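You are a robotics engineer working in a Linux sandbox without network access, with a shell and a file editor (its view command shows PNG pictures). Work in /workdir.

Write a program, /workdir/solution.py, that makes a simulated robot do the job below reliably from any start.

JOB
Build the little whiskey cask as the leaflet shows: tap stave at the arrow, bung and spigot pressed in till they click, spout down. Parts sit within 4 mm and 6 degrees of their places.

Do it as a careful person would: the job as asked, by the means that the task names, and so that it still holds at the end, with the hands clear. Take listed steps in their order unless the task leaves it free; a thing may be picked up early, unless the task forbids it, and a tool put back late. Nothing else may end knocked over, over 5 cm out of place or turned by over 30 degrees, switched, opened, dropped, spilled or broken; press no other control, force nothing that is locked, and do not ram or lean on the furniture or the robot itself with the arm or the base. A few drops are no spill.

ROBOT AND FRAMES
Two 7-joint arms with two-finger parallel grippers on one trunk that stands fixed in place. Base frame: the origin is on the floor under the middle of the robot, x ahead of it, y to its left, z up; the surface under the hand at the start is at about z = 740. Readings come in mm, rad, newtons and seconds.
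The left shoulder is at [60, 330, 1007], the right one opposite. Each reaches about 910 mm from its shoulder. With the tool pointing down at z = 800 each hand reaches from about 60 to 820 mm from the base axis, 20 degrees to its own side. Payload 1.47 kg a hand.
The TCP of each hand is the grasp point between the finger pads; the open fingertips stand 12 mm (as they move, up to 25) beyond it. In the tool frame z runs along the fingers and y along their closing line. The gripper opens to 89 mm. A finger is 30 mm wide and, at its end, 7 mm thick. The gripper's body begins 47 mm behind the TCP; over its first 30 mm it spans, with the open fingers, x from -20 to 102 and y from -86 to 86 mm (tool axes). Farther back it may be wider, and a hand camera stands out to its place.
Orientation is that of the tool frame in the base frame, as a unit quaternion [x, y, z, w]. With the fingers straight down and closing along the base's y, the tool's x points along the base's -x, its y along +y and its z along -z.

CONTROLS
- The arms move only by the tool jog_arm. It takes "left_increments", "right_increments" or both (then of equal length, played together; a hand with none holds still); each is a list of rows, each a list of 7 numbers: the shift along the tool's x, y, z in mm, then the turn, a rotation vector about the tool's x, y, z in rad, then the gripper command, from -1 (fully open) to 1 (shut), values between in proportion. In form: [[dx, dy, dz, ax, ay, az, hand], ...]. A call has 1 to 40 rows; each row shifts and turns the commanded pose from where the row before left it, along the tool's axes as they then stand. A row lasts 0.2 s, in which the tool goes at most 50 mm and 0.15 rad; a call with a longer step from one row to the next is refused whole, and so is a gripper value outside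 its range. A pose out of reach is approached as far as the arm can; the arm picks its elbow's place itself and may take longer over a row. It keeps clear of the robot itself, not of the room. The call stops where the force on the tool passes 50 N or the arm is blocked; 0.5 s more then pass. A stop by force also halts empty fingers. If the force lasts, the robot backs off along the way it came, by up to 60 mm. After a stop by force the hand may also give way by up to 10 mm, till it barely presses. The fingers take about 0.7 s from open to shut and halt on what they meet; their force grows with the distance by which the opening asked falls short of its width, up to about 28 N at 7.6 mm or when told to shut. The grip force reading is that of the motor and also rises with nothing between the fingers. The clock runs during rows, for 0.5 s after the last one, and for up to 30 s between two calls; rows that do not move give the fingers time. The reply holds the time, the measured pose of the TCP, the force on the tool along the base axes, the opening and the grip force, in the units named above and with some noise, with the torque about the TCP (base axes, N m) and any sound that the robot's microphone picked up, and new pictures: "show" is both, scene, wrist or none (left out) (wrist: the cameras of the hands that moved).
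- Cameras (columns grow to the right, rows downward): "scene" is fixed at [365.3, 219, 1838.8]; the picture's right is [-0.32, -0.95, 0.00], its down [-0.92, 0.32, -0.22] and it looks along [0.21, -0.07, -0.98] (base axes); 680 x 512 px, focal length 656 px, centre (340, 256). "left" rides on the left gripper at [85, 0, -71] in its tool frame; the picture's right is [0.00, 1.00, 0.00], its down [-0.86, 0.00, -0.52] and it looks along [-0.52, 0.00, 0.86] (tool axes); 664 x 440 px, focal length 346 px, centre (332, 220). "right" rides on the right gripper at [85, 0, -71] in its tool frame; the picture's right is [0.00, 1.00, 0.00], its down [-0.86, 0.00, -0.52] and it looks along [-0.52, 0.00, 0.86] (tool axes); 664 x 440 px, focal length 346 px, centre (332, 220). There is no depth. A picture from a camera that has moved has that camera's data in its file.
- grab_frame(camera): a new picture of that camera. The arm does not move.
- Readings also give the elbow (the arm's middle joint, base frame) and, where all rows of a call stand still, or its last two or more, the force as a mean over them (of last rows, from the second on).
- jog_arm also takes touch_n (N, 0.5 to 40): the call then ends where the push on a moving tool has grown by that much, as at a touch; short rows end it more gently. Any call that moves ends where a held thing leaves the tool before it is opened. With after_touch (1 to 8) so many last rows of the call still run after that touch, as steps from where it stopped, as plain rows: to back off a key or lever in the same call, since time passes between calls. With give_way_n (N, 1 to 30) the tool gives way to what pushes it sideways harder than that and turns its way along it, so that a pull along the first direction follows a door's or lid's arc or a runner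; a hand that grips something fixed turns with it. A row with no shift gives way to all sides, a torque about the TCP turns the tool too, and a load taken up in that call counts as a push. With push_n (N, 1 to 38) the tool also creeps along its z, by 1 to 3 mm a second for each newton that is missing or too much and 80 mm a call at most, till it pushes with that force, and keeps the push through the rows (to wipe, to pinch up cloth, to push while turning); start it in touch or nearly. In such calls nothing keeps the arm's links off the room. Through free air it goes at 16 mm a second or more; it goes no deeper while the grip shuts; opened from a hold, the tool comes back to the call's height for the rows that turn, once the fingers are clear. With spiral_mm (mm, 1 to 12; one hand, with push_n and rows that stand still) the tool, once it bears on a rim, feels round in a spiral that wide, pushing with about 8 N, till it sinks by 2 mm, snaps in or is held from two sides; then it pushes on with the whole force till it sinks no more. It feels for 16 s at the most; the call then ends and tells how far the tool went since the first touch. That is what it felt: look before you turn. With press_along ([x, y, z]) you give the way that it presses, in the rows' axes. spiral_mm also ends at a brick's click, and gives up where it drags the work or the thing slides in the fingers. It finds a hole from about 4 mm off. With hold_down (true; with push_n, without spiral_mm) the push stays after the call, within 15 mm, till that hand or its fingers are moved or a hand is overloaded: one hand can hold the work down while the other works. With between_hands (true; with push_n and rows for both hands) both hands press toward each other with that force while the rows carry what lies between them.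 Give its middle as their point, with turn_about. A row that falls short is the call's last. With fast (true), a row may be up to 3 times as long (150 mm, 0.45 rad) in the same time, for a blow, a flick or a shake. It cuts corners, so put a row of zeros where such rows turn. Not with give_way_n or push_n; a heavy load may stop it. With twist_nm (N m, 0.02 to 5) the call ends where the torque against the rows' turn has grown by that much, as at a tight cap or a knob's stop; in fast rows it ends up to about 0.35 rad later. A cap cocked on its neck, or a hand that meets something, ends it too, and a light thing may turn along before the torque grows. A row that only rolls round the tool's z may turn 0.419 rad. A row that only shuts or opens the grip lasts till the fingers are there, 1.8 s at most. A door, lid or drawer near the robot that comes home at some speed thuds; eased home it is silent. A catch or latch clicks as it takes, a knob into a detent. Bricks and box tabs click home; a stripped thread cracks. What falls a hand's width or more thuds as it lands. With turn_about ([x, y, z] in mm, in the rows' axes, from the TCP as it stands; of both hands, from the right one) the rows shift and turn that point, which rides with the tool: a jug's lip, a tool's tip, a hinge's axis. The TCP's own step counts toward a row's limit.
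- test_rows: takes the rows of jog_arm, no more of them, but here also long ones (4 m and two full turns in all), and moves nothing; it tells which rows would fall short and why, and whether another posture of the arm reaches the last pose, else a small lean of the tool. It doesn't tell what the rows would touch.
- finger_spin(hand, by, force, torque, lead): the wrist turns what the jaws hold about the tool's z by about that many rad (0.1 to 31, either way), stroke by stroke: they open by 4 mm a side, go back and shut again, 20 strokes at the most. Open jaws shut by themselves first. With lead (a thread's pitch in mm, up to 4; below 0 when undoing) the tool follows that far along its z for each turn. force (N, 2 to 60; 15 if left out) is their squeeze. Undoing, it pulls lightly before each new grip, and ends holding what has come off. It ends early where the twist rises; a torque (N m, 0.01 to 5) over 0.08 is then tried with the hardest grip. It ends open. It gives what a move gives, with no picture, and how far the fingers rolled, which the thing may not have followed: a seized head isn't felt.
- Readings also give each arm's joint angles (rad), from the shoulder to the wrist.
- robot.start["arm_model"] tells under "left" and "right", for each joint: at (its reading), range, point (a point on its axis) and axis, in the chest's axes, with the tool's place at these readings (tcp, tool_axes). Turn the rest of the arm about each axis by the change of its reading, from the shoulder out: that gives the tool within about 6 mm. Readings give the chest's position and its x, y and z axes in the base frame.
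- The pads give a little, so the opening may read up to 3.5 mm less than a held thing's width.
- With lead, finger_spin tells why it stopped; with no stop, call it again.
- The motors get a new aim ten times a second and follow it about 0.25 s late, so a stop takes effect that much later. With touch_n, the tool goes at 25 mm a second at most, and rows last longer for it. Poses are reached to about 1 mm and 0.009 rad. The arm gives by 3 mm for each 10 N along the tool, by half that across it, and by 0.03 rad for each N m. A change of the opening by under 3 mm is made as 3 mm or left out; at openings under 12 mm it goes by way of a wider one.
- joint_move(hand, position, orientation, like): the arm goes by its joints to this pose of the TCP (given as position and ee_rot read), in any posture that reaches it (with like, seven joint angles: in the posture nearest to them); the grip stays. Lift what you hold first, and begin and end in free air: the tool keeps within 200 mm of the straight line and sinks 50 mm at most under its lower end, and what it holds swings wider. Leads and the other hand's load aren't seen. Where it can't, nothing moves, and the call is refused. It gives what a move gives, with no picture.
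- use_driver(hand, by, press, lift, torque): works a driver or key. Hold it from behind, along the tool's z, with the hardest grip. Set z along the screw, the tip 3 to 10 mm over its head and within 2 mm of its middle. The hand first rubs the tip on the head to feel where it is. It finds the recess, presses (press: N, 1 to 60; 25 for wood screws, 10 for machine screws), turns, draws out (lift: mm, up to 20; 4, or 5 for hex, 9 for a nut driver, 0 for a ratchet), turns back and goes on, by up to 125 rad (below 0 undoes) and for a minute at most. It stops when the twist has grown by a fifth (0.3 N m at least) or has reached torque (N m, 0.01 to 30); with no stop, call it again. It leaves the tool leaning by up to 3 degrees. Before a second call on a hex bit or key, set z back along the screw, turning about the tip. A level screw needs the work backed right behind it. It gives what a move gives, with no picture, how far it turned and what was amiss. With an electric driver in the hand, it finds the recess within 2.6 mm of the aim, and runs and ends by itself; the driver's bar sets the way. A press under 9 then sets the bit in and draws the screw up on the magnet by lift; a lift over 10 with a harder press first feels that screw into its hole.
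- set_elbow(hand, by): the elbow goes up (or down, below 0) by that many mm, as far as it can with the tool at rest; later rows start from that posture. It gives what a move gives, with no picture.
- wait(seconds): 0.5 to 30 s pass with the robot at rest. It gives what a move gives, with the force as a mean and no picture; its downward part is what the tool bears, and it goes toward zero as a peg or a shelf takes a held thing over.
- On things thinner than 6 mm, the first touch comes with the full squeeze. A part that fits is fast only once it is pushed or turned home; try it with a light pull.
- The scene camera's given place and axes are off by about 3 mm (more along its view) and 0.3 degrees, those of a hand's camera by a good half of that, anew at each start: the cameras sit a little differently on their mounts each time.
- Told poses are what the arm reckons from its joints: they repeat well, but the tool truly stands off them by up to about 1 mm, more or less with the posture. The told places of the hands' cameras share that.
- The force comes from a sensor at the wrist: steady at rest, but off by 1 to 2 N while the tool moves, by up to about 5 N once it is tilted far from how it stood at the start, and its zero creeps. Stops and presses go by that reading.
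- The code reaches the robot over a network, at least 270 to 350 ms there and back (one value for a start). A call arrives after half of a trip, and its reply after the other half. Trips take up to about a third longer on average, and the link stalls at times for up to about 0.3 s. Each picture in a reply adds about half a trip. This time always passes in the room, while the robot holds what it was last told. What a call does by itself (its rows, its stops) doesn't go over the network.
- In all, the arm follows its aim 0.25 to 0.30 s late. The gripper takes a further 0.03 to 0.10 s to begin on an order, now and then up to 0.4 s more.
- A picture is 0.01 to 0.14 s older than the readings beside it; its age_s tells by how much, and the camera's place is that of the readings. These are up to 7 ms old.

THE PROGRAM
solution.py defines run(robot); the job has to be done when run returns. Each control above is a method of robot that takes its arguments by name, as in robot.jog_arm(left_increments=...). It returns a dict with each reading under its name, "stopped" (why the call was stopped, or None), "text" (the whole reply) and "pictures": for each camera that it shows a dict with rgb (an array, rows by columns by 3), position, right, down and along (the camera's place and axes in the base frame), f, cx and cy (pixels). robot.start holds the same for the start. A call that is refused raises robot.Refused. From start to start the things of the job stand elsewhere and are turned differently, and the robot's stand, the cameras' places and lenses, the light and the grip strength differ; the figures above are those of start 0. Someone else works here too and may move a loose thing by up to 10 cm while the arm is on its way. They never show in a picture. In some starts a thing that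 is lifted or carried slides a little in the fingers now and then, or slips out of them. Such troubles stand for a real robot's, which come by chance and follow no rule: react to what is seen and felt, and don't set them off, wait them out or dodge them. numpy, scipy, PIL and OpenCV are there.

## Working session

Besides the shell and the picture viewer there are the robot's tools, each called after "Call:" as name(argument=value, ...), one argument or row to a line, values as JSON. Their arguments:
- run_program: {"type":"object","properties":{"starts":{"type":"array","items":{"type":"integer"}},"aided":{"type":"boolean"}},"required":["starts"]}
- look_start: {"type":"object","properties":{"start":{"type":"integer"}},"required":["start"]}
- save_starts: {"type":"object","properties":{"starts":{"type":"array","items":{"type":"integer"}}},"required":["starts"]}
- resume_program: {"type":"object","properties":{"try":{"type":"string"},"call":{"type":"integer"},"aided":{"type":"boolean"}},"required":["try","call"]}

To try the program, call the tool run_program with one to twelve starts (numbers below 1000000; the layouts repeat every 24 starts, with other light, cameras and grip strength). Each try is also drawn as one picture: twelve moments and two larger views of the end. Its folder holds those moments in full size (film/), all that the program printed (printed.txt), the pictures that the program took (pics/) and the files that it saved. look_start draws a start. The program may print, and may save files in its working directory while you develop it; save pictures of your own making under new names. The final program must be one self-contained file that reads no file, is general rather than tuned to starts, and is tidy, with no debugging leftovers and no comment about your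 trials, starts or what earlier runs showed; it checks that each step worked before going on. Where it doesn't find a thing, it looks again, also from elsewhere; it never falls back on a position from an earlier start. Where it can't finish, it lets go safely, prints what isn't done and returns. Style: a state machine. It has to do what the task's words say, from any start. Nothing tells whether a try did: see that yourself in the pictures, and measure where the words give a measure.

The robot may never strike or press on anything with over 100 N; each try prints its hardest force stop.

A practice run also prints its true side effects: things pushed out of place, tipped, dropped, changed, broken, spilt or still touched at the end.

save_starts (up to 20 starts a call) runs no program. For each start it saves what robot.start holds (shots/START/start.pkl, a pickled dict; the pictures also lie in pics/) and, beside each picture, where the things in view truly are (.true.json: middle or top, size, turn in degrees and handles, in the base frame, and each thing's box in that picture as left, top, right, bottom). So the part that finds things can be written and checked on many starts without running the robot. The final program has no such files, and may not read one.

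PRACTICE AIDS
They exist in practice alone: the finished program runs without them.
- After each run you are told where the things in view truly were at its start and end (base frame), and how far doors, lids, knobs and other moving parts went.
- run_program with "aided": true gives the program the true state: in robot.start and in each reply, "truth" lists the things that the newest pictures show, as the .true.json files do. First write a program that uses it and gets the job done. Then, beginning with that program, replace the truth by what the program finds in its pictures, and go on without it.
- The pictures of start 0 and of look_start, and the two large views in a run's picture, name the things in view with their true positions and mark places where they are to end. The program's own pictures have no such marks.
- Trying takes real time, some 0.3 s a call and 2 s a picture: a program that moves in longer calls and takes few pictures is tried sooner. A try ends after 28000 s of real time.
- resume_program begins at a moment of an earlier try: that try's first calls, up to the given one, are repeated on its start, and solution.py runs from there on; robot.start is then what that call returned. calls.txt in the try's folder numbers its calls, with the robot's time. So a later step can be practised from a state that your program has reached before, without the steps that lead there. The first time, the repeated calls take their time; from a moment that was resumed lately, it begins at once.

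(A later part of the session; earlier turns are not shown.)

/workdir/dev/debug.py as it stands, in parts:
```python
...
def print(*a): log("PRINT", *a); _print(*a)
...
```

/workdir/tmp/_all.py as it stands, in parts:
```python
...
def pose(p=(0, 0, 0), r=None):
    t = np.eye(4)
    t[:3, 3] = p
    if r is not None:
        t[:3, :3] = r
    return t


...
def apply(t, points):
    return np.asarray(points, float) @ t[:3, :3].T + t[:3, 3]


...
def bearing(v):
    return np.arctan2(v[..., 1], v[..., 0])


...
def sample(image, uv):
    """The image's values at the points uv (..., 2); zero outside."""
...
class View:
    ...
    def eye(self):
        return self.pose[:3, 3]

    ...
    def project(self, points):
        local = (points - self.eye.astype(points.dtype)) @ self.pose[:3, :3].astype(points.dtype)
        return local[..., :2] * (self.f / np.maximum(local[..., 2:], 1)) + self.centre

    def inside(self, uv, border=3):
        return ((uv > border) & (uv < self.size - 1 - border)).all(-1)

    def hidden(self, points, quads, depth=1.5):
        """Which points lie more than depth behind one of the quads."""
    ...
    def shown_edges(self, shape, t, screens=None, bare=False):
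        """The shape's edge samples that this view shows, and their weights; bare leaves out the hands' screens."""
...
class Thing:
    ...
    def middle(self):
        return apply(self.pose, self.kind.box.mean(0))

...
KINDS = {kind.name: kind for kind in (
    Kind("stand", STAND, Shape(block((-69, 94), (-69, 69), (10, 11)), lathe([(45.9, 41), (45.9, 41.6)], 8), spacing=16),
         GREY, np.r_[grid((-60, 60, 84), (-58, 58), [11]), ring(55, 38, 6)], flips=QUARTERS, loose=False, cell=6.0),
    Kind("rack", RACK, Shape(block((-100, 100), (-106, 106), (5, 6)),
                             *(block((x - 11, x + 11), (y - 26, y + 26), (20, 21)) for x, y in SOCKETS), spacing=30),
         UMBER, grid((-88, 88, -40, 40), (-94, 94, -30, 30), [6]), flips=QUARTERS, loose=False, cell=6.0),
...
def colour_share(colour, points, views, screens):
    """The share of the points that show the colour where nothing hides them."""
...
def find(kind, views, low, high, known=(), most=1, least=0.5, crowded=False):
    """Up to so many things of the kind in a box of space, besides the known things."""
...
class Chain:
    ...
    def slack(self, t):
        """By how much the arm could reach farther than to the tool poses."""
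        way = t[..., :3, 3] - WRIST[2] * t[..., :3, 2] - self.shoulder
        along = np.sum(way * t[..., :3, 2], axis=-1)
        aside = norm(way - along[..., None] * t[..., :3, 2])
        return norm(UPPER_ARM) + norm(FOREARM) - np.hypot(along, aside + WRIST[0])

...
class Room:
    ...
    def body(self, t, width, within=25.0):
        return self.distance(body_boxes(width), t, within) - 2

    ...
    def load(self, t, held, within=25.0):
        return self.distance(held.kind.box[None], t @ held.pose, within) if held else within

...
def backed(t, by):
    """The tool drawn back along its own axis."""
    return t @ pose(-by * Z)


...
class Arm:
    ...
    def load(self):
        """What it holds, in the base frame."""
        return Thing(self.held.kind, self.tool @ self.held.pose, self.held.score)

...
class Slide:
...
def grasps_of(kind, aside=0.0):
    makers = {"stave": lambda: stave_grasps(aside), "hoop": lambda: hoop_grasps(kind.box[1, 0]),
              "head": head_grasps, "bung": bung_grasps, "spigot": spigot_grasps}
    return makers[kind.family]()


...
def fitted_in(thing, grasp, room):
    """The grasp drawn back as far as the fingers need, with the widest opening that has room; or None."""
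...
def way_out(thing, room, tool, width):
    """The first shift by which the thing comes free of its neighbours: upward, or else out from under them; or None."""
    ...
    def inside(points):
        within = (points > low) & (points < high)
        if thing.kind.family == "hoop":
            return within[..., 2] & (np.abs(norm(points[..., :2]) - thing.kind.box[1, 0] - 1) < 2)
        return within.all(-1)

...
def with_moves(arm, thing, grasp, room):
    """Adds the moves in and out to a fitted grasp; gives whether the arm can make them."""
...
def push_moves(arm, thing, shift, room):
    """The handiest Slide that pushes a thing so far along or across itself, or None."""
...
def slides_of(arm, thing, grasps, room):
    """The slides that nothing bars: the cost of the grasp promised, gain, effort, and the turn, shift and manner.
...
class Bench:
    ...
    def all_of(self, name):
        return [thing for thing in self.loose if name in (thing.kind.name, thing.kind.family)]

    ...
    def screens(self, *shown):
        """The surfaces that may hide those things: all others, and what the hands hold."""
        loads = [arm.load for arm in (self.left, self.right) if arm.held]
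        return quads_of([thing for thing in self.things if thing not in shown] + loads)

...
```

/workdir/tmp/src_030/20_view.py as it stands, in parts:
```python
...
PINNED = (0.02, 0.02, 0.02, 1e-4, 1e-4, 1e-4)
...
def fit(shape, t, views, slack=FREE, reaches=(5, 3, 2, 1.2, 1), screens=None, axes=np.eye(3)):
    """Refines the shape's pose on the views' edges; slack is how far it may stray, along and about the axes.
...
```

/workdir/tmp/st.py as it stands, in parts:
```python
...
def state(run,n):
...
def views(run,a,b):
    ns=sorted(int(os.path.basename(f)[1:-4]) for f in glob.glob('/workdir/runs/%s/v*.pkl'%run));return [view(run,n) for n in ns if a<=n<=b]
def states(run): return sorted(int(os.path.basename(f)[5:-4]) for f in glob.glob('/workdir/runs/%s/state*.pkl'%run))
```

```bash
cd /workdir; sed -n 215,443p src/60_grasp.py
```

```text
    own = min(box_distance(body_boxes(grasp.width), grasp.pose, kind.dots.T, 7) - 3,
              *(box_distance(finger_boxes(grasp.opening), backed(grasp.pose, by), kind.skin.T, 4) for by in (0, 8, 16)))
    shift = way_out(thing, room, tool, grasp.width) if gap > 1.5 and own > 0.3 else None
    if shift is None:
        return False
    grasp.above, free = backed(tool, 75), shifted(tool, shift)
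    inward = unit((arm.chain.shoulder - tool[:3, 3]) * (1, 1, 0))
    for rise, back in ((50, 0), (50, 15), (90, 0), (90, 30), (130, 0), (130, 40), (50, 0)):
        grasp.poses = [tool, free, shifted(free, rise * Z + back * inward)]
        if room.load(grasp.poses[2], Thing(kind, inv(grasp.pose))) > 20 and arm.chain.slack(grasp.poses[2]) > 8:
            break
    gap = min(gap, *(room.body(t, grasp.width) for t in line(tool, grasp.poses[2], 35)))
    grasp.posture, cost = arm.posture(room, grasp.above, grasp.poses) if gap > 1.5 else (None, np.inf)
    grasp.cost += cost + 4 / np.clip(gap, 1.5, 12) + 4 / max(own, 0.3) - 1.33
    return grasp.posture is not None


def best_grasp(arm, thing, grasps, room, finish, ceiling=np.inf):
    """The cheapest grasp that the arm can take, counting what finish says it costs to go on from it; or None."""
    tools = thing.pose @ np.array([grasp.pose for grasp in grasps])
    possible = (tools[:, 2, 2] < -0.25) & (arm.chain.slack(tools @ pose(-3 * Z)) > 0)
    queue = [(grasps[k].cost + 1.2 + arm.shuns(tools[k]), k, 0, grasps[k]) for k in np.flatnonzero(possible)]
    heapq.heapify(queue)
    while queue and queue[0][0] < ceiling:
        _, k, stage, grasp = heapq.heappop(queue)
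        if stage == 0:
            grasp = fitted_in(thing, grasp, room) if room.body(backed(tools[k], 12), grasp.width + 5, 5) > 0 else None
            if grasp is None:
                continue
            grasp.cost += arm.shuns(tools[k])
        elif stage == 1:
            if not with_moves(arm, thing, grasp, room):
                continue
        elif stage == 2:
            grasp.cost += finish(grasp)
        else:
            return grasp
        heapq.heappush(queue, (grasp.cost, k, stage + 1, grasp))
    return None


def touches(points, thing, within):
    return thing.kind.tree.query(apply(inv(thing.pose), points), distance_upper_bound=within)[0] < within


def propped_by(thing, others):
    """Whether the thing would stay as it is with only the bench and these others to rest on."""
    skin = thing.skin[::2]
    touching = skin[:, 2] < TABLE + 2.5
    for other in others:
        if norm(other.middle - thing.middle) < (other.kind.size + thing.kind.size) / 2:
            touching |= touches(skin, other, 2.8)
    toward = (skin[touching] - thing.middle)[:, :2] @ ring(1, 0, 12)[:, :2].T
    return touching.any() and toward.max(0).min() > -1.5


# ---------------------------------------------------------------- sliding a thing to where it can be taken

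def slid(thing, angle, shift, share=1.0):
    """The motion that turns a thing about its upright middle and shifts it."""
    return pose(thing.middle + share * shift) @ turn(2, share * angle) @ pose(-thing.middle)


def press_points(thing, shift):
    """Pairs of points on top of a lying thing for two fingertips, with a cost for each pair."""
    if thing.kind.family == "stave":
        across = unit(np.cross(thing.pose[:3, 2], Z))
        pairs = [(apply(thing.pose, np.outer((middle - SPAN / 2, middle + SPAN / 2), Z))
                  - 7 * across * (across @ unit(shift)),
                  abs(middle) / 25) for middle in (0, -22, 22)]
    else:
        radius = thing.kind.box[1, 0] - (1.2 if thing.kind.family == "hoop" else 10)
        pairs = [(thing.middle + radius * heading(angle + np.arcsin(SPAN / 2 / radius) * np.array([-1, 1])), 0)
                 for angle in np.arange(8) * np.pi / 4]
    skin = thing.skin
    for points, cost in pairs:
        points[:, 2] = [skin[norm((skin - point)[:, :2]) < 3, 2].max(initial=0) for point in points]
        if abs(points[0, 2] - points[1, 2]) < 0.4 * SPAN and points[:, 2].min() > TABLE:
            yield points, cost


def drag_moves(arm, thing, angle, shift, room):
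    """The handiest Slide that turns and shifts the thing so under two fingertips, or None."""
    count = int(max(norm(shift) / 3, abs(angle) / 0.055)) + 1
    motions = np.array([slid(thing, angle, shift, k / count) for k in range(count + 1)])
    options, best = [], None
    for (a, b), cost in press_points(thing, shift):
        along = unit(b - a)
        aside = unit(np.cross(along, Z))
        for lean, sign in itertools.product(rad([-52, -36, -20, 20, 36, 52]), (1, -1)):
            way = np.sin(lean) * aside + np.cos(lean) * np.cross(along, aside)
            r = frame(way, np.cross(sign * along, way))
            tool = pose((a + b) / 2, r) @ pose((15.5 * np.sign(r[2, 0]), 0, -fingertip(SPAN - 7)))
            options.append((cost + abs(abs(lean) - 0.5) + arm.shuns(tool), motions @ tool))
    for cost, poses in sorted(options, key=lambda option: option[0]):
        if (best is None or cost < best.cost) and arm.chain.slack(poses).min() > 4:
            some = list(poses[np.unique(np.linspace(0, count, 5).astype(int))])
            above, away = (shifted(backed(t, 45), 35 * Z) for t in (poses[0], poses[-1]))
            if all(room.fingers(t, SPAN - 7) > 2 and room.body(t, SPAN - 7) > 6 for t in [above, *some, away]):
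                q, extra = arm.posture(room, above, some + [away])
                if q is not None and (best is None or cost + extra < best.cost):
                    best = Slide(shift, motions[-1] @ thing.pose, cost + extra, q, above,
                                 [*poses, away], SPAN - 7, False)
    return best if best and best.cost < 6 else None


@functools.cache
def finger_ends(opening):
    points = surface_points(box_quads(finger_boxes(opening)), 2.0)
    return points[points[:, 2] > fingertip(opening) - 32]


def push_poses(thing, shift, room):
    """Tool poses with the fingertips RUN_UP behind the end or edge of a thing, with their cost and opening."""
    way, under = unit(shift), thing.middle * (1, 1, 0)
    axes = np.c_[way, np.cross(Z, way), Z]
    skin = (thing.skin - under) @ axes
    back = skin[skin[:, 0] < skin[:, 0].min() + 3]
    leans = rad([0, -18, 18, -34, 34, -48, 48])
    stances = [(lean, turn(1, lean), opening) for lean in leans
               for opening in ((45.0,) if np.ptp(skin[:, 1]) > 80 else (0.0, 14.0))]
    stances += [(lean, turn(0, lean) @ turn(2, np.pi / 2), 0.0) for lean in leans]
    for (lean, stance, opening), half in itertools.product(stances, QUARTERS[::2]):
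        r = (stance @ turn(0, np.pi) @ half)[:3, :3]
        tips = finger_ends(opening) @ r.T
        for floor in (TABLE, TABLE + 6):
            height = floor + 2.2 - tips[:, 2].min()
            level = tips[(tips[:, 2] + height > back[:, 2].min() - 3) & (tips[:, 2] + height < back[:, 2].max() + 1)]
            front = level[level[:, 0] > level[:, 0].max(initial=-np.inf) - 2]
            if len(front) and np.ptp(front[:, 1]) > 9:
                place = (back[:, 0].min() - RUN_UP - front[:, 0].max(),
                         -(front[:, 1].min() + front[:, 1].max()) / 2, height)
                tool = pose(under + axes @ place, axes @ r)
                if all(room.fingers(t, opening) > 1.5
                       for t in [tool, *line(tool, shifted(tool, shift + RUN_UP * way), 15)]):
                    yield abs(lean) + 20 / np.ptp(front[:, 1]), tool, opening
                    break


def push_moves(arm, thing, shift, room):
    """The handiest Slide that pushes a thing so far along or across itself, or None."""
    best = None
    for cost, start, opening in sorted(push_poses(thing, shift, room), key=lambda option: option[0]):
        cost, end = cost + arm.shuns(start), shifted(start, shift + RUN_UP * unit(shift))
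        above, away = (shifted(backed(t, 25), 45 * Z) for t in (start, shifted(end, -RUN_UP * unit(shift))))
        poses = [start, end, away]
        if (best is None or cost < best.cost) and arm.chain.slack(np.array([above, *poses])).min() > 4:
            own = min(box_distance(finger_boxes(opening), inv(thing.pose) @ t, thing.kind.skin.T, 3)
                      for t in line(above, start, 8))
            if own > 1 and all(room.body(t, opening) > 6 for t in [above, *line(start, end, 30), *poses]):
                q, extra = arm.posture(room, above, poses)
                if q is not None and (best is None or cost + extra < best.cost):
                    best = Slide(shift, shifted(thing.pose, shift), cost + extra, q, above, poses, opening, True)
    return best if best and best.cost < 8 else None


def detours(arm, thing, room):
    """For shifts of a lying thing in 10 mm steps: how far it has to go on, round the things, to be well in reach."""
    shifts = grid(*[np.arange(-300, 301, 10)] * 2, [0]).reshape(61, 61, 3)
    footprint = thinned(thing.dots * (1, 1, 0), 12) + (TABLE + 3) * Z
    blocked = (room.buried(footprint + shifts[:, :, None]) > 0).sum(2) > 2
    lengths = 3 * np.maximum(0, norm((thing.middle + shifts - arm.chain.shoulder)[..., :2]) - 650) + 3e3 * blocked
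    for _ in range(90):
        lengths = np.minimum(lengths, cv2.erode(lengths, np.ones((3, 3), np.uint8)) + 10 + 60 * blocked)
    return lengths


def slides_of(arm, thing, grasps, room):
    """The slides that nothing bars: the cost of the grasp promised, gain, effort, and the turn, shift and manner.

    A slide gains by bringing the thing on toward the arm, and by getting it clear of other parts.
    """
    stave, small = thing.kind.family == "stave", thing.kind.size < 100
    dots = apply(thing.pose, thing.kind.dots * (0.85 if stave else 1, 1, 1))  # a stave's edges may brush past things
    fixtures = Room([other for other in room.things if not other.kind.loose], room.points, room.balls)
    parts = cKDTree(np.concatenate([[-Z]] + [other.dots for other in room.things if other.kind.loose]))
    touched = np.reshape([other.middle for other in room.things
                          if other.kind.loose and touches(thing.skin[::2], other, 4).any()], (-1, 3))
    lengths, leeway = detours(arm, thing, fixtures), {r: max(2.5, r.buried(dots).max() + 1) for r in (room, fixtures)}
    tips = np.array([apply(g.pose, grid((-12, 12), (-g.width / 2 - 8, g.width / 2 + 8), [fingertip(g.width) - 7]))
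                     for g in grasps])
    held, costs = np.array([g.pose for g in grasps]), np.array([g.cost for g in grasps])

    def plight(points, shift):
        return (lengths[tuple(np.round(shift[:2] / 10).astype(int) + 30)]
                + 6 * np.clip(25 - parts.query(points[::4])[0].min(), 0, 20))

    def strands(angle, shift):
        """Whether it could end near the bench's edges, or take a part that it touches along, out of reach."""
        (x, y), away = thing.middle[:2], norm((touched - arm.chain.shoulder)[:, :2])
        if x + shift[0] < min(x, FRONTMOST) or y + shift[1] > max(y, LEFTMOST):
            return True
        return (len(touched)
                and (angle or (norm((touched + shift - arm.chain.shoulder)[:, :2]) > np.maximum(750, away + 3)).any()))

    # Pressed fingertips draw a thing only over the bare bench, and turn it for certain only where it rocks under both.
    on_bench = fixtures.buried(thing.middle * (1, 1, 0) + (TABLE + 3) * Z) < 0
    turning = 1 if stave and thing.pose[2, 1] < 0 else 5
    ways = ring(1, 0, 12) @ about(2, bearing(thing.pose[:3, 0 if thing.kind.family == "spigot" else 2])).T
    moves = [(0, length * way, True) for length in (14, 35, 70, 110) for way in ways[::3] if stave or small]
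    moves += [(angle, shift, False) for angle in rad([0, -30, 30, -55, 55] if stave else [0]) if on_bench and not small
              for shift in [np.zeros(3)] + [length * way for length in (14, 35, 70, 110) for way in ways]]
    for angle, shift, pushed in moves:
        path = np.array([apply(slid(thing, angle, shift, share), dots) for share in np.linspace(0.1, 1, 10)])
        if ((angle or shift.any()) and not strands(angle, shift)
                and all(((r.buried(path) > most).sum(1) <= 2).all() for r, most in leeway.items())):
            goal = slid(thing, angle, shift) @ thing.pose
            tools = goal @ held
            fine = ((arm.chain.slack(tools) > 12) & (tools[:, 2, 2] < -0.55)
                    & (room.buried(apply(goal, tips)).max(1) < 0))
            promise = costs[fine].min() + 6 / np.sqrt(fine.sum()) if fine.any() else np.inf
            effort = turning * abs(angle) + norm(shift) / 70 + 2 * (not pushed)
            yield promise, plight(dots, 0 * shift) - plight(path[-1], shift), effort, (angle, shift, pushed)


def best_slide(arm, thing, grasps, room, plan, least):
    """A slide after which plan finds a grasp; failing that, one of some length that gains at least so much; or None."""
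    def feasible(ranked):
        for _, (angle, shift, pushed) in sorted(ranked, key=lambda option: option[0])[:70]:
            slide = push_moves(arm, thing, shift, room) if pushed else drag_moves(arm, thing, angle, shift, room)
            yield from [slide] if slide else []

    options = list(slides_of(arm, thing, grasps, room))
    for slide in itertools.islice(feasible((promise + effort, move)
                                           for promise, _, effort, move in options if promise < np.inf), 12):
        if plan(Thing(thing.kind, slide.goal)) is not None:
            return slide
    return next(feasible((effort - gain / 10, move)
                         for _, gain, effort, move in options if gain > least and norm(move[1]) > 30), None)
```

```bash
cd /workdir; grep -h -A22 "^\[3[0-9]\] missing" runs/032_start498/log.txt | grep "stave\|missing" | cut -c1-90 | head -12; grep -n "missing" runs/032_start498/log.txt | cut -c1-70 | head -8; ls -d runs/*_start* | awk -F_start '$2%24==18' | tr '\n' ' '; cat > tmp/t41.py <<'E'
from st import *
run='032_start498'
V=views(run,14,34);p=np.array([924,451,748.]);ims=[]
for v in V+views(run,414,443)+views(run,547,551):
    u=v.project(p)
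    if v.inside(u,10) and sample(v.open,u[None])[0]>.5 and not v.hidden(p[None],v.screens).any():
        u=np.clip(u.astype(int)-100,0,v.size-200);im=cv2.resize(v.rgb[u[1]:u[1]+200,u[0]:u[0]+200,::-1],None,fx=1.6,fy=1.6);cv2.putText(im,str(v.eye.round().astype(int)),(3,14),0,.45,(0,255,0));ims.append(im)
print(len(ims));ims=(ims[:4]+ims[-8:])[:12]
while len(ims)%4: ims.append(0*ims[0])
cv2.imwrite('o.png',np.vstack([np.hstack(ims[k:k+4]) for k in range(0,len(ims),4)]))
E
cd tmp; timeout 100 python3 t41.py
```

```text
[36] missing ['oak stave'] strays 5557
[36]    oak stave 0.56 [838. 532. 749.] tilt 90
[36]    oak stave 0.58 [736. 284. 809.] tilt 0
[36]    tap stave 0.61 [651. 425. 808.] tilt 1
[36]    oak stave 0.62 [489. 368. 749.] tilt 90
[36]    oak stave 0.58 [770. 354. 769.] tilt 90
[36]    oak stave 0.61 [852. 433. 761.] tilt 94
[36]    oak stave 0.56 [514. 283. 749.] tilt 88
13:[23] missing ['oak stave'] strays 5488
57:[36] missing ['oak stave'] strays 5557
81:[44] missing ['oak stave'] strays 10528
141:[82] missing ['oak stave'] strays 7976
162:[87] missing ['oak stave'] strays 10668
566:[438] missing ['oak stave', 'oak stave'] strays 6465
586:[443] missing ['oak stave'] strays 3584
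751:[586] missing ['oak stave', 'oak stave'] strays 11489
runs/009_start114 runs/024_start378 runs/025_start402 runs/026_start426 runs/027_start450 runs/032_start498 7
```

View /workdir/tmp/o.png

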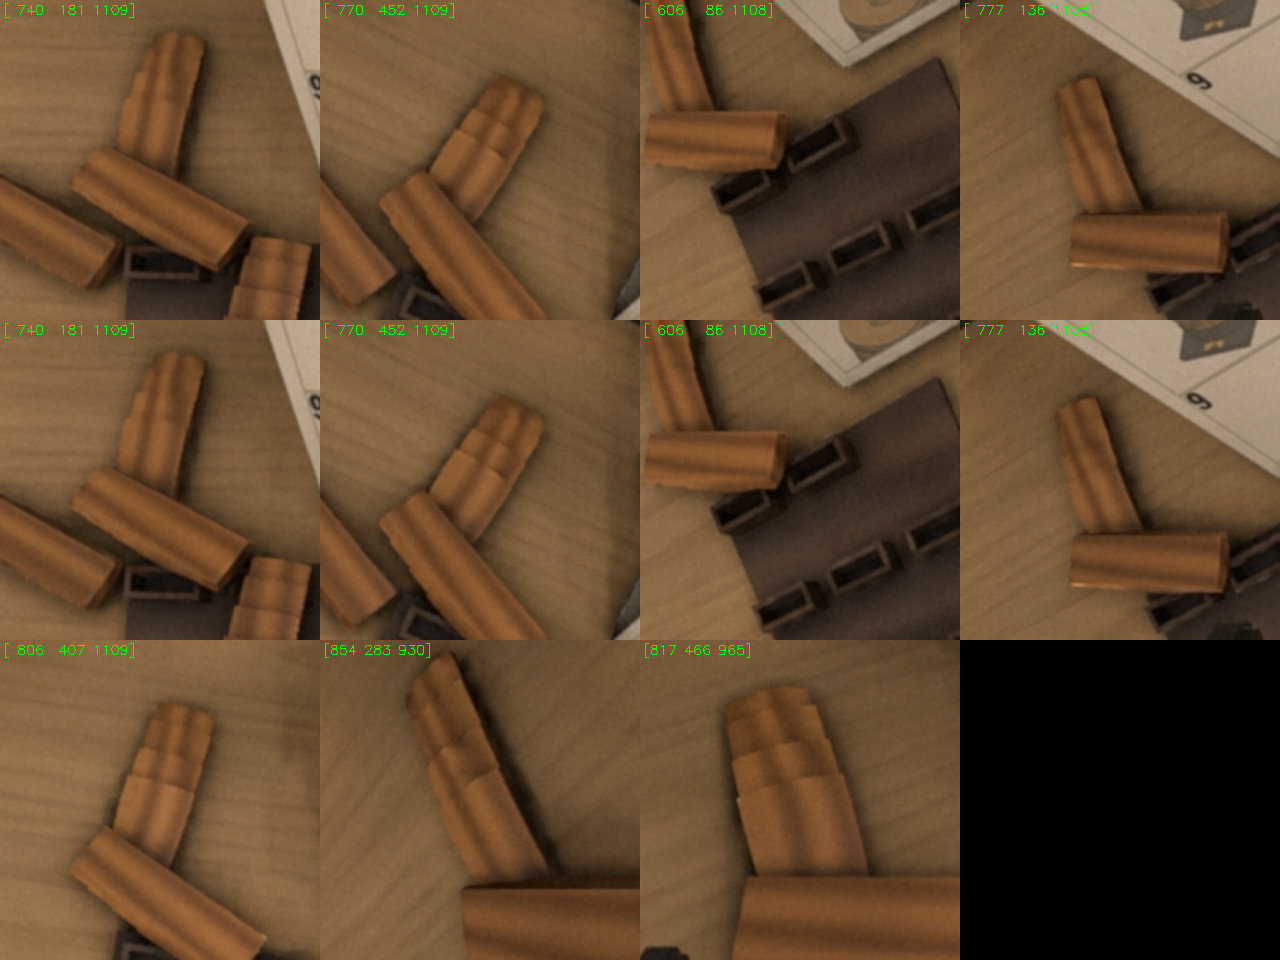

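```bash
cd /workdir; sed -n 135,256p src/20_view.py; cat > tmp/t42.py <<'E'
from st import *
np.set_printoptions(precision=2, suppress=True, linewidth=200)
run='032_start498'
print(states(run)[:12])
j,_=state(run,[n for n in states(run) if n>=87][0])
V=views(run,58,87);print(len(V),[v.eye.round().astype(int).tolist() for v in V[-3:]])
K=KINDS['oak stave']
for name,vs in (('survey',V[:-2]),('all',V),('close',V[-2:])):
    t0=time.time();f=find(K,vs,(820,330,740),(1020,580,875),j.things,1,0.3)
    print(name,[(t.middle.round(),round(t.score,2),t.pose[:3,2],t.pose[2,1].round(2)) for t in f],round(time.time()-t0))
    for t in f:
        sc=j.screens()
        for v in vs:
            if v.inside(v.project(t.middle)):
                _,share,total=fit(K.shape,t.pose,[v],PINNED,(1,),sc);print('   ',v.eye.round(),'%.2f %.0f col %.2f'%(share,total,colour_share(K.colour,t.core,[v],sc)))
E
cd tmp; timeout 300 python3 t42.py
```

```text
        """Edge strength at the offsets (pixels) across projected edges, with the unit normals used."""
        uv = self.project(points)
        along = unit(self.project(points + 0.5 * tangents) - uv)
        normal = along[:, ::-1] * (1, -1)
        doubled = np.stack([normal[:, 0] ** 2 - normal[:, 1] ** 2, 2 * normal[:, 0] * normal[:, 1]], axis=1)
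        field = sample(self.edges, uv[:, None] + offsets[:, None] * normal[:, None])
        return np.maximum(0, np.sum(field * doubled[:, None], axis=2)), uv, normal

    def pulls(self, shape, t, shown, reach):
        """How far each shown edge sample is from a picture edge: Jacobian by a nudge of t, misses and weights."""
        k, weights = shown
        points = apply(t, shape.points[k])
        offsets = np.arange(-np.ceil(reach * 2) - 1, np.ceil(reach * 2) + 1.1, 0.75)
        strength, uv, normal = self.across(points, shape.tangents[k] @ t[:3, :3].T, offsets)
        left, mid, right = strength[:, :-2], strength[:, 1:-1], strength[:, 2:]
        merit = (mid >= left) * (mid > right) * mid / (mid + EDGE) * np.exp(-0.5 * (offsets[1:-1] / (1.3 * reach)) ** 2)
        rows, best = np.arange(len(k)), merit.argmax(1)
        left, mid, right = left[rows, best], mid[rows, best], right[rows, best]
        miss = offsets[best + 1] + 0.375 * np.clip((left - right) / np.minimum(left - 2 * mid + right, -1e-6), -1, 1)
        depth = (points - self.eye) @ self.pose[:3, 2]
        slope = np.c_[normal * self.f, -np.sum(normal * (uv - self.centre), axis=1)] / depth[:, None]
        slope = slope @ self.pose[:3, :3].T
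        trust = (merit[rows, best] > 0) * mid ** 2 / (mid ** 2 + EDGE ** 2)
        return np.c_[slope, np.cross(points - t[:3, 3], slope)], miss, weights * trust

    def agreement(self, shape, t, shown):
        """The weight of the shown samples that lie on a picture edge."""
        if not len(shown[0]):
            return 0.0
        _, miss, weights = self.pulls(shape, t, shown, 1.0)
        return np.sum(weights * np.exp(-0.5 * (miss / 1.1) ** 2))


EDGE = 0.035
FREE = (30, 30, 30, 0.5, 0.5, 0.5)
FLAT = (30, 30, 0.02, 1e-4, 1e-4, 0.5)
IN_HAND = (3, 0.3, 3, 0.04, 0.1, 0.04)
PINNED = (0.02, 0.02, 0.02, 1e-4, 1e-4, 1e-4)


def best_step(parts, prior, home, reach):
    """A robust least-squares step; parts are (Jacobian, misses, weights, Jacobian by that view's own error)."""
    slope, miss, weights = (np.concatenate(p) for p in list(zip(*parts))[:3])
    own = block_diag(*(part[3] for part in parts))
    slope, stiffness = np.c_[slope, own], block_diag(prior, np.eye(own.shape[1]))
    step = np.zeros(len(stiffness))
    pull = stiffness @ np.r_[home, step[len(home):]]
    for scale in (reach, 0.6 * reach, 0.5 * reach):
        weighted = slope.T * (weights / (1 + ((miss - slope @ step) / scale) ** 2) / (2 * reach))
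        step = np.linalg.solve(weighted @ slope + stiffness, weighted @ miss + pull)
    return step[:len(home)]


def fit(shape, t, views, slack=FREE, reaches=(5, 3, 2, 1.2, 1), screens=None, axes=np.eye(3)):
    """Refines the shape's pose on the views' edges; slack is how far it may stray, along and about the axes.

    Gives the pose, the share of its shown edges that the pictures bear out, and how much of them shows.
    """
    both = np.kron(np.eye(2), axes)
    prior = both @ np.diag(1 / np.square(slack)) @ both.T
    first, shown, shown_at = t, None, None
    for reach in reaches:
        if shown is None or np.dot(apart(t, shown_at), (1, 40)) > 5:
            shown, shown_at = [v.shown_edges(shape, t, screens) for v in views], t
        pulls = [(v, *v.pulls(shape, t, s, reach)) for v, s in zip(views, shown) if len(s[0])]
        if not pulls:
            return t, 0.0, 0.0
        parts = [(slope, miss, weights, slope[:, :3] @ v.doubt(t[:3, 3])) for v, slope, miss, weights in pulls]
        t = nudged(t, best_step(parts, prior, offset(t, first), reach))
    total = sum(s[1].sum() for s in shown)
    return t, sum(v.agreement(shape, t, s) for v, s in zip(views, shown)) / (total + 1e-6), total


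def seen_fingers(views, tool):
    """The shift of the open fingers that suits their edges in the pictures best."""
    def merit(shift):
        return sum(v.agreement(FINGERS, v.told @ pose(shift) @ tool, s) for v, s in zip(views, shown))

    shown, best = [v.shown_edges(FINGERS, v.told @ tool, bare=True) for v in views], np.zeros(3)
    for across, along in ((np.linspace(-3, 3, 13), (-2, 0, 2)), ((-0.3, 0, 0.3), (-0.7, 0, 0.7))):
        best = max(best + grid(across, across, along), key=merit)
    return inv(tool) @ pose(best) @ tool


def calibrate(shape, t, views, mount, screens, slack=FLAT, tool=None):
    """Finds from views of one thing how a hand's camera sits; gives the thing's pose, the mount and their merit.

    With tool, the pose of the tool in the told camera's frame, the open fingers then serve as a second mark.
    """
    prior = np.diag(1 / np.square(np.r_[slack, [2.0] * 3, [0.004] * 3, [0.15] * 3, [0.01] * 3]))
    first, fingers, trust = t, np.eye(4), 2 / len(views)
    if tool is not None:
        fits = [calibrate(shape, t, views, shifted(mount, by), screens, slack)
                for by in [np.zeros(3), *ring(3.5, 0, 4)]]
        t, mount, _ = max(fits, key=lambda found: found[2])
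        t, mount, _ = calibrate(shape, t, views, mount, screens, slack)
        fingers = seen_fingers(views[-2:], tool)
    for reach in (5, 3, 2, 1.5, 1.2, 1) if tool is None else (1.5, 1.2, 1, 1):
        parts = []
        for v in views:
            v.pose = v.told @ mount
            marks = [(shape, t, v.shown_edges(shape, t, screens))]
            if tool is not None:
                k, weights = v.shown_edges(FINGERS, v.told @ tool @ fingers, bare=True)
                marks.append((FINGERS, v.told @ tool @ fingers, (k, trust * weights * (FINGERS.points[k, 2] > -24))))
            for mark, at, shown in marks:
                if len(shown[0]):
                    slope, miss, weights = v.pulls(mark, at, shown, reach)
                    lever = slope[:, 3:] + np.cross(at[:3, 3] - v.eye, slope[:, :3])
                    by_mount = -np.c_[slope[:, :3], lever] @ np.kron(np.eye(2), v.told[:3, :3])
                    by_fingers = slope @ np.kron(np.eye(2), at[:3, :3]) * (mark is FINGERS)
                    slope = slope * (mark is shape)
                    own = slope[:, :3] @ v.doubt(t[:3, 3]) * (len(views) > 1)
                    parts.append((np.c_[slope, by_mount, by_fingers], miss, weights, own))
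        if parts:
            step = best_step(parts, prior, np.r_[offset(t, first), offset(mount, SAME), offset(fingers, SAME)], reach)
            t, mount, fingers = nudged(t, step[:6]), nudged(mount, step[6:12]), nudged(fingers, step[12:])
    for v in views:
        v.pose = v.told @ mount
    return t, mount, sum(v.agreement(shape, t, v.shown_edges(shape, t, screens)) for v in views)


[57, 87, 99, 118, 130, 151, 164, 181, 193, 214, 233, 252]
13 [[346, 501, 1110], [663, -241, 1019], [662, -241, 1020]]
survey [(array([858., 438., 749.]), 1.0, array([-0.45, -0.89,  0.06]), np.float64(-0.99))] 1
    [ 525.  171. 1109.] 0.75 22 col 0.00
    [ 696.  220. 1109.] 0.47 36 col 0.00
    [ 726.  491. 1109.] 0.41 40 col 0.00
    [ 346.  501. 1110.] 0.32 35 col 0.69
all [(array([861., 439., 750.]), 1.0, array([ 0.49,  0.87, -0.08]), np.float64(1.0))] 1
    [ 525.  171. 1109.] 0.16 20 col 0.00
    [ 696.  220. 1109.] 0.26 32 col 0.67
    [ 726.  491. 1109.] 0.23 42 col 0.00
    [ 346.  501. 1110.] 0.17 43 col 0.57
close [] 0
```

```bash
cd /workdir/tmp; cat > t42.py <<'E'
from st import *
np.set_printoptions(precision=2, suppress=True, linewidth=200)
run='032_start498'
def lumps(p):
    from scipy.sparse.csgraph import connected_components
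    t=cKDTree(p);n,l=connected_components(t.sparse_distance_matrix(t,9));return [(int((l==k).sum()),p[l==k].mean(0).round().tolist()) for k in np.argsort(-np.bincount(l))[:6]]
for n in (87,447,475):
    n=[m for m in states(run) if m>=n-5][0];j,_=state(run,n);print(n,lumps(j.strays))
K=KINDS['oak stave']
for a,b,n in ((14,23,57),(70,82,87),(426,438,443),(547,551,546)):
    j,_=state(run,[m for m in states(run) if m>=n][0]);vs=views(run,a,b)
    t0=time.time();f=find(K,vs,(820,330,740),(1020,580,875),j.things,1,0.3)
    print(a,[(t.middle.round(),round(t.score,2),t.pose[:3,2],t.pose[2,1].round(2)) for t in f],round(time.time()-t0))
    for t in f:
        sc=j.screens()
        for v in vs:
            if v.inside(v.project(t.middle)):
                _,share,total=fit(K.shape,t.pose,[v],PINNED,(1,),sc);print('   ',v.eye.round(),'%.2f %.0f col %.2f'%(share,total,colour_share(K.colour,t.core,[v],sc)))
E
SEE=1 timeout 300 python3 t42.py
```

```text
87 [(6513, [765.0, -399.0, 787.0]), (1776, [929.0, 449.0, 758.0]), (1558, [686.0, -344.0, 777.0]), (585, [629.0, -361.0, 817.0]), (236, [615.0, -344.0, 753.0])]
443 [(1768, [930.0, 445.0, 756.0]), (616, [678.0, -352.0, 757.0]), (608, [614.0, -363.0, 757.0]), (579, [768.0, -345.0, 759.0]), (11, [703.0, -376.0, 756.0]), (2, [652.0, -352.0, 854.0])]
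481 [(1768, [930.0, 445.0, 756.0]), (616, [678.0, -352.0, 757.0]), (608, [614.0, -363.0, 757.0]), (579, [768.0, -345.0, 759.0]), (11, [703.0, -376.0, 756.0]), (2, [652.0, -352.0, 854.0])]
14 [(array([922., 454., 754.]), np.float64(0.49), array([-0.99,  0.1 ,  0.07]), np.float64(0.99))] 1
    [ 740.  181. 1109.] 0.12 93 col 0.94
    [ 770.  452. 1109.] 0.57 79 col 0.94
70 [(array([846., 416., 754.]), np.float64(0.35), array([0.44, 0.9 , 0.01]), np.float64(0.95))] 3
    [ 525.  171. 1109.] 0.29 10 col 0.00
    [ 696.  220. 1109.] 0.53 13 col 0.00
    [ 726.  491. 1109.] 0.21 15 col 0.40
    [ 527.  532. 1109.] 0.35 25 col 0.67
    [ 346.  501. 1110.] 0.33 20 col 0.64
426 [(array([920., 452., 754.]), np.float64(0.47), array([-0.99,  0.1 ,  0.05]), np.float64(0.99))] 1
    [ 606.   86. 1108.] 0.12 55 col 0.89
    [ 777.  136. 1108.] 0.13 93 col 0.94
    [ 806.  407. 1109.] 0.55 79 col 0.94
547 [(array([923., 454., 752.]), np.float64(0.47), array([ 0.99, -0.11, -0.04]), np.float64(1.0))] 1
    [854. 283. 930.] 0.39 107 col 0.94
    [817. 466. 965.] 0.52 89 col 0.94
```

```bash
cd /workdir; grep "PRINT\|TAKE\|missing\|CONFIRM\|\]    oak stave.* tilt [1-9]" runs/032_start492/log.txt | sed 's/  */ /g' | cut -c1-120 | awk '/set_stave: the oak stave doesn/{f=1} f' | head -48
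```

```text
[700] PRINT set_stave: the oak stave doesn't go in
[731] missing [] strays 0
[731] oak stave 0.76 [624. 301. 754.] tilt 90
[735] TAKE left oak stave [400. 280. 803.] tilt 0 cost 1.5 final 1 width 11.5 open 27.5 at [-2. -2.7 60.4] way [ 0. 0. -
[762] CONFIRM 6 ok stand 
[768] TAKE left oak stave [625. 301. 754.] tilt 90 cost 1.6 SLIDE push [ 2.1 -110. 0. 0. 0. 0. ]
[782] PRINT choose: no oak stave can be taken
[806] missing [] strays 0
[806] oak stave 0.73 [625. 190. 753.] tilt 90
[806] PRINT choose: no oak stave can be taken
[829] missing [] strays 0
[829] oak stave 0.72 [625. 190. 754.] tilt 90
[833] PRINT choose: no oak stave can be taken
[857] missing [] strays 0
[857] oak stave 0.74 [625. 190. 753.] tilt 91
[857] PRINT choose: no oak stave can be taken
[880] missing [] strays 0
[880] oak stave 0.68 [625. 190. 754.] tilt 91
[884] PRINT choose: no oak stave can be taken
[908] missing [] strays 0
[908] oak stave 0.76 [625. 190. 754.] tilt 91
[908] PRINT choose: no oak stave can be taken
[931] missing [] strays 0
[931] oak stave 0.75 [625. 190. 753.] tilt 91
[931] PRINT choose: no oak stave can be taken
[954] missing [] strays 0
[954] oak stave 0.75 [625. 190. 754.] tilt 90
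[958] PRINT choose: no oak stave can be taken
[982] missing [] strays 0
[982] oak stave 0.71 [626. 190. 754.] tilt 91
[982] PRINT choose: no oak stave can be taken
[1005] missing [] strays 0
[1005] oak stave 0.71 [625. 190. 754.] tilt 91
[1009] TAKE left oak stave [625. 189. 753.] tilt 90 cost 5.4 final 0 width 43.4 open 59.4 at [ 0. -17.7 -32.6] way [ 0. 
[1046] TAKE left oak stave [401. 279. 803.] tilt 0 cost 1.6 final 1 width 11.5 open 27.5 at [ 0. -2.7 60.4] way [ 0. 0. 
[1072] CONFIRM 7 ok stand 
[1082] TAKE right iron hoop [404. 3. 747.] tilt 0 cost 1.3 final 1 width 3.9 open 19.9 at [ 0. 58.4 27.3] way [ 0. 0. -1
[1107] CONFIRM 8 ok stand 
[1116] TAKE right copper hoop [696. -91. 746.] tilt 0 cost 1.6 final 1 width 3.8 open 19.8 at [ -0. -55.7 27.3] way [ 0.
[1140] CONFIRM 9 ok stand 
[1149] TAKE right brass hoop [ 607. -286. 746.] tilt 0 cost 1.5 final 1 width 4.3 open 20.3 at [-52.9 0. 27.3] way [ 0. 
[1175] CONFIRM 10 ok stand 
[1181] TAKE right head [ 781. -271. 754.] tilt 0 cost 2.3 final 1 width 31.8 open 47.8 at [-0. 0. 42.8] way [-0.1 0.18 -
[1206] CONFIRM 11 ok stand 
[1210] TAKE left bung [502. 558. 752.] tilt 89 cost 3.1 final 1 width 23.0 open 39.0 at [ 0. 17.8 21.2] way [-0. -0.87 -
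[1241] CONFIRM 12 ok stand 
[1272] TAKE left spigot [760. 68. 773.] tilt 1 cost 4.3 final 0 width 15.6 open 31.6 at [-21.9 0. 20.5] way [ 0.14 0. -0
[1301] TAKE left spigot [653. 389. 759.] tilt 55 cost 2.6 final 1 width 15.6 open 31.6 at [-27.4 0. 22.8] way [ 0.41 0. 
```

```bash
cd /workdir; grep "PRINT\|TAKE" runs/032_start492/log.txt | sed 's/  */ /g' | cut -c1-110 | grep -i "slide\|6[0-9][0-9]\. [23][0-9][0-9]\. 75"; cat > tmp/t43.py <<'E'
from st import *
np.set_printoptions(precision=2, suppress=True, linewidth=200)
def top(j,box,f='o.png',z=3):
    (x0,x1),(y0,y1)=box;im=np.full((int((x1-x0)*z),int((y1-y0)*z),3),255,np.uint8)
    P=[(p,t in j.loose) for t in j.things for p in t.skin];P.sort(key=lambda p:p[0][2])
    for p,l in P:
        h=min(255,int((p[2]-740)*5));cv2.circle(im,(int((y1-p[1])*z),int((x1-p[0])*z)),int(z*.8)+1,(0,h,255) if l else (60+h*.7,h*.8,h*.5),-1)
    return im
if __name__=='__main__':
    run='032_start492';ims=[]
    for n in (762,806):
        j,_=state(run,[m for m in states(run) if m>=n][0]);ims.append(top(j,((500,780),(20,400)),z=1.6))
    th=j.all_of('oak stave')[0];t0=time.time()
    for arm in (j.left,j.right):
        room=j.room(arm,[th],alone=True)
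        G=grasps_of(th.kind);tools=th.pose@np.array([g.pose for g in G]);ok=(tools[:,2,2]<-.25)&(arm.chain.slack(tools@pose(-3*Z))>0)
        c=[0]*4
        for k in np.flatnonzero(ok):
            c[0]+=1
            if room.body(backed(tools[k],12),G[k].width+5,5)>0:
                c[1]+=1;g=fitted_in(th,G[k],room)
                if g: c[2]+=1;c[3]+=with_moves(arm,th,g,room)
        O=list(slides_of(arm,th,G,room));print(arm.side,c,[(round(o[0],1),round(o[1]),o[3][1].round(),o[3][2],push_moves(arm,th,o[3][1],room) is not None) for o in O])
    cv2.imwrite('o.png',np.hstack(ims))
E
cd tmp; timeout 300 python3 t43.py
```

```text
[427] TAKE left oak stave [616. 304. 753.] tilt 89 cost 15.3 final 0 width 37.6 open 46.6 at [ 0. -30.2 12.9] 
[463] TAKE left oak stave [705. 291. 755.] tilt 90 cost 1.0 SLIDE push [ 2.9 34.9 0. 0. 0. 0. ]
[481] TAKE left oak stave [706. 324. 752.] tilt 89 cost 1.7 SLIDE push [ 4.4 69.9 0. 0. 0. 0. ]
[495] TAKE left oak stave [710. 395. 753.] tilt 80 cost 0.2 SLIDE drag [18.7 29.6 0. 0. 0. 0. ]
[505] PRINT slide: the oak stave didn't slide as it should
[535] TAKE left oak stave [709. 395. 754.] tilt 79 cost 0.6 SLIDE drag [ 0.3 14. 0. 0. 0. 0. ]
[556] TAKE left oak stave [709. 395. 754.] tilt 80 cost 0.5 SLIDE drag [ 7.3 12. 0. 0. 0. 0. ]
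[566] PRINT slide: the oak stave didn't slide as it should
[599] TAKE left oak stave [709. 395. 754.] tilt 80 cost 3.1 SLIDE push [ 0.5 14. 0. 0. 0. 0. ]
[618] TAKE left oak stave [710. 403. 751.] tilt 82 cost 2.1 SLIDE push [-14. 0.6 0. 0. 0. 0. ]
[635] TAKE left oak stave [706. 403. 751.] tilt 83 cost 1.6 SLIDE push [ 2.3 34.9 0. 0. 0. 0. ]
[768] TAKE left oak stave [625. 301. 754.] tilt 90 cost 1.6 SLIDE push [ 2.1 -110. 0. 0. 0. 0. ]
[1301] TAKE left spigot [653. 389. 759.] tilt 55 cost 2.6 final 1 width 15.6 open 31.6 at [-27.4 0. 22.8] way Traceback (most recent call last):
  File "/workdir/tmp/t43.py", line 13, in <module>
    th=j.all_of('oak stave')[0];t0=time.time()
       ~~~~~~~~~~~~~~~~~~~~~^^^
IndexError: list index out of range
```

View /workdir/tmp/o.png

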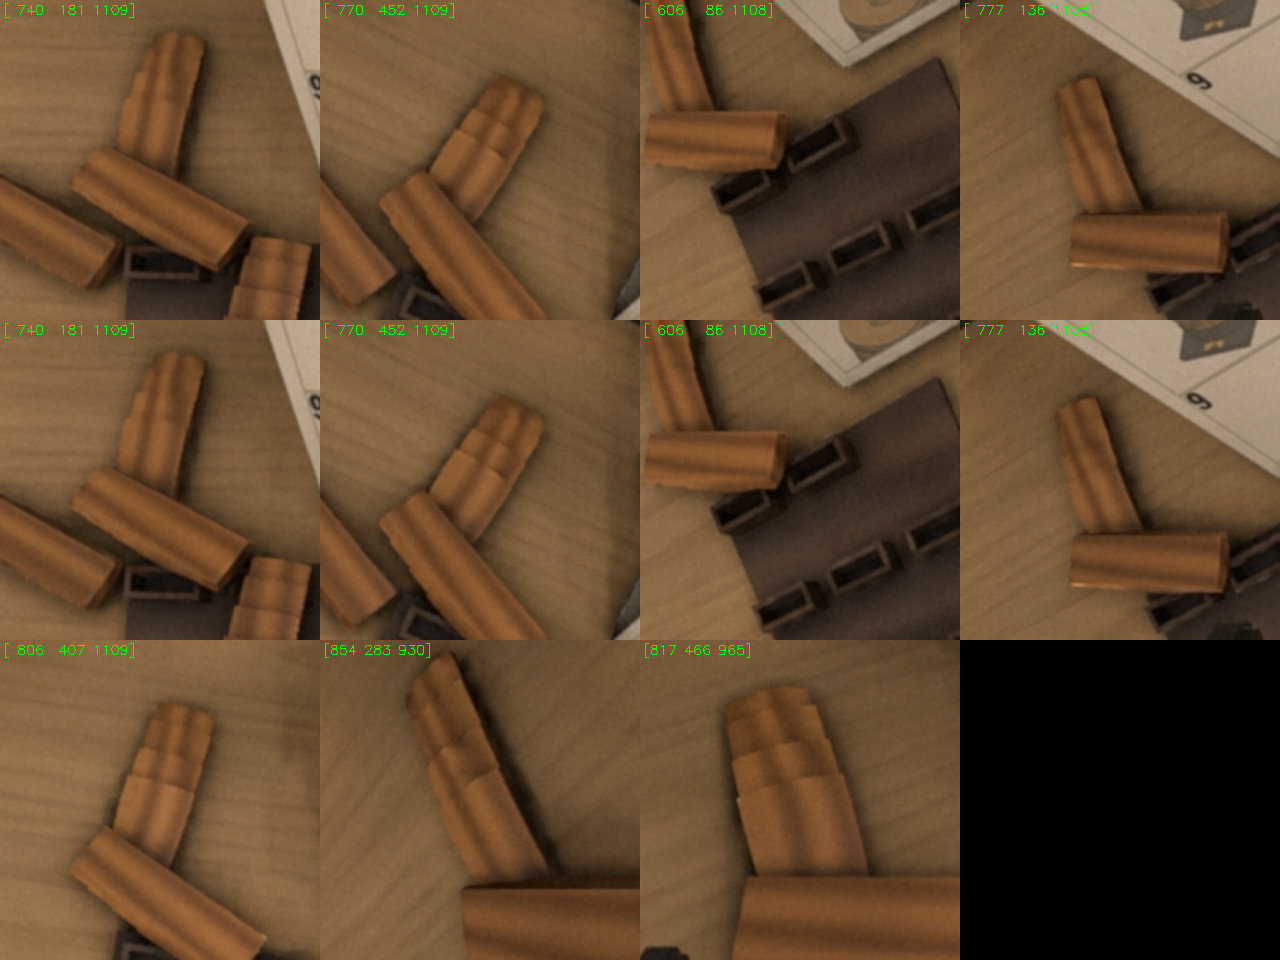

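```bash
cd /workdir/tmp; sed -i 's/for n in (762,806)/for n in (762,782)/' t43.py; python3 - <<'E'
import pickle,glob
for f in sorted(glob.glob('/workdir/runs/032_start492/state0[789]*.pkl')):
    d=pickle.load(open(f,'rb'));print(f[-8:-4],d[0],sum('stave' in p[0] for p in d[5]),end='; ')
E
sed -i 's/for n in (762,782)/for n in (762,833)/' t43.py; timeout 300 python3 t43.py
```

```text
0700 recover 1; 0702 unload 1; 0703 lower 1; 0706 survey 1; 0731 choose 2; 0743 set_stave 1; 0762 choose 1; 0778 choose 1; 0782 survey 1; 0806 survey 0; 0829 choose 1; 0833 survey 1; 0857 survey 0; 0880 choose 1; 0884 survey 1; 0908 survey 0; 0931 survey 1; 0954 choose 1; 0958 survey 0; 0982 survey 1; left [548, 240, 42, 0] [(np.float64(3.7), 55, array([ 0., 14.,  0.]), True, False), (np.float64(3.4), 63, array([-14.,   0.,   0.]), True, False), (np.float64(4.3), 55, array([ 0., 35.,  0.]), True, False), (np.float64(4.3), 55, array([ 0., 70.,  0.]), True, False), (np.float64(4.6), 55, array([  0., 110.,   0.]), True, False)]
right [164, 9, 1, 0] [(np.float64(4.2), 55, array([ 0., 14.,  0.]), True, False), (np.float64(4.1), 63, array([-14.,   0.,   0.]), True, False), (np.float64(4.3), 55, array([ 0., 35.,  0.]), True, False), (np.float64(4.3), 55, array([ 0., 70.,  0.]), True, False), (np.float64(4.6), 55, array([  0., 110.,   0.]), True, False)]
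```

View /workdir/tmp/o.png

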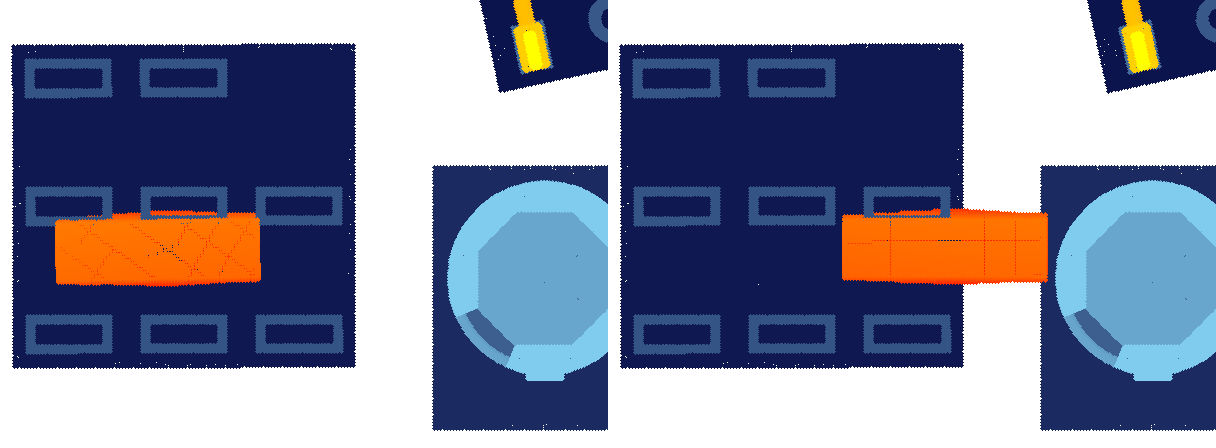

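```bash
cd /workdir/tmp; cat > t44.py <<'E'
from t43 import *
import _all
run='032_start492';j,_=state(run,833);th=j.all_of('oak stave')[0];print(th.pose,j.fixed['rack'].pose[:3,3],np.degrees(bearing(j.fixed['rack'].pose[:3,0])))
arm=j.left;room=j.room(arm,[th],alone=True);G=grasps_of(th.kind);tools=th.pose@np.array([g.pose for g in G]);ok=(tools[:,2,2]<-.25)&(arm.chain.slack(tools@pose(-3*Z))>0);out=[]
for k in np.flatnonzero(ok):
    if room.body(backed(tools[k],12),G[k].width+5,5)>0:
        g=fitted_in(th,G[k],room)
        if g:
            tool=th.pose@g.pose;gap=min(room.body(backed(tool,by),g.opening) for by in (0,35,70));out.append((round(g.cost,1),round(gap),way_out(th,room,tool,g.width) is not None))
print([tuple(map(float,o)) for o in sorted(out)[:14]])
ims=[]
for v in views(run,774,778)+views(run,1006,1009):
    im=cv2.resize(v.rgb[...,::-1],None,fx=2,fy=2);im=(255*(im/255.)**.6).astype(np.uint8)
    for t,c in ((th,(0,255,0)),(j.fixed['rack'],(255,255,0))):
        k,w=v.shown_edges(t.kind.shape,t.pose)
        for p in (v.project(apply(t.pose,t.kind.shape.points[k]))+.5)*2-.5: cv2.circle(im,tuple(np.round(p).astype(int).tolist()),1,c,-1)
    u=np.clip(v.project(th.middle)*2-300,0,v.size*2-600).astype(int);ims.append(im[u[1]:u[1]+600,u[0]:u[0]+600])
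cv2.imwrite('o.png',np.hstack([ims[0],ims[-1]]))
E
timeout 300 python3 t44.py
```

```text
[[  1.     0.08   0.   625.55]
 [  0.    -0.01   1.   189.35]
 [  0.08  -1.    -0.01 753.27]
 [  0.     0.     0.     1.  ]] [651.16 285.06 740.  ] 0.14086860622048536
[(3.8, 15.0, 0.0), (4.1, 8.0, 0.0), (4.2, 14.0, 0.0), (4.4, 2.0, 0.0), (4.4, 8.0, 0.0), (5.4, 5.0, 0.0), (5.5, 15.0, 0.0), (5.7, 5.0, 0.0), (5.9, 2.0, 0.0), (6.2, 2.0, 0.0), (6.4, 14.0, 0.0), (7.1, 7.0, 0.0), (7.2, 16.0, 0.0), (7.4, 5.0, 0.0)]
```

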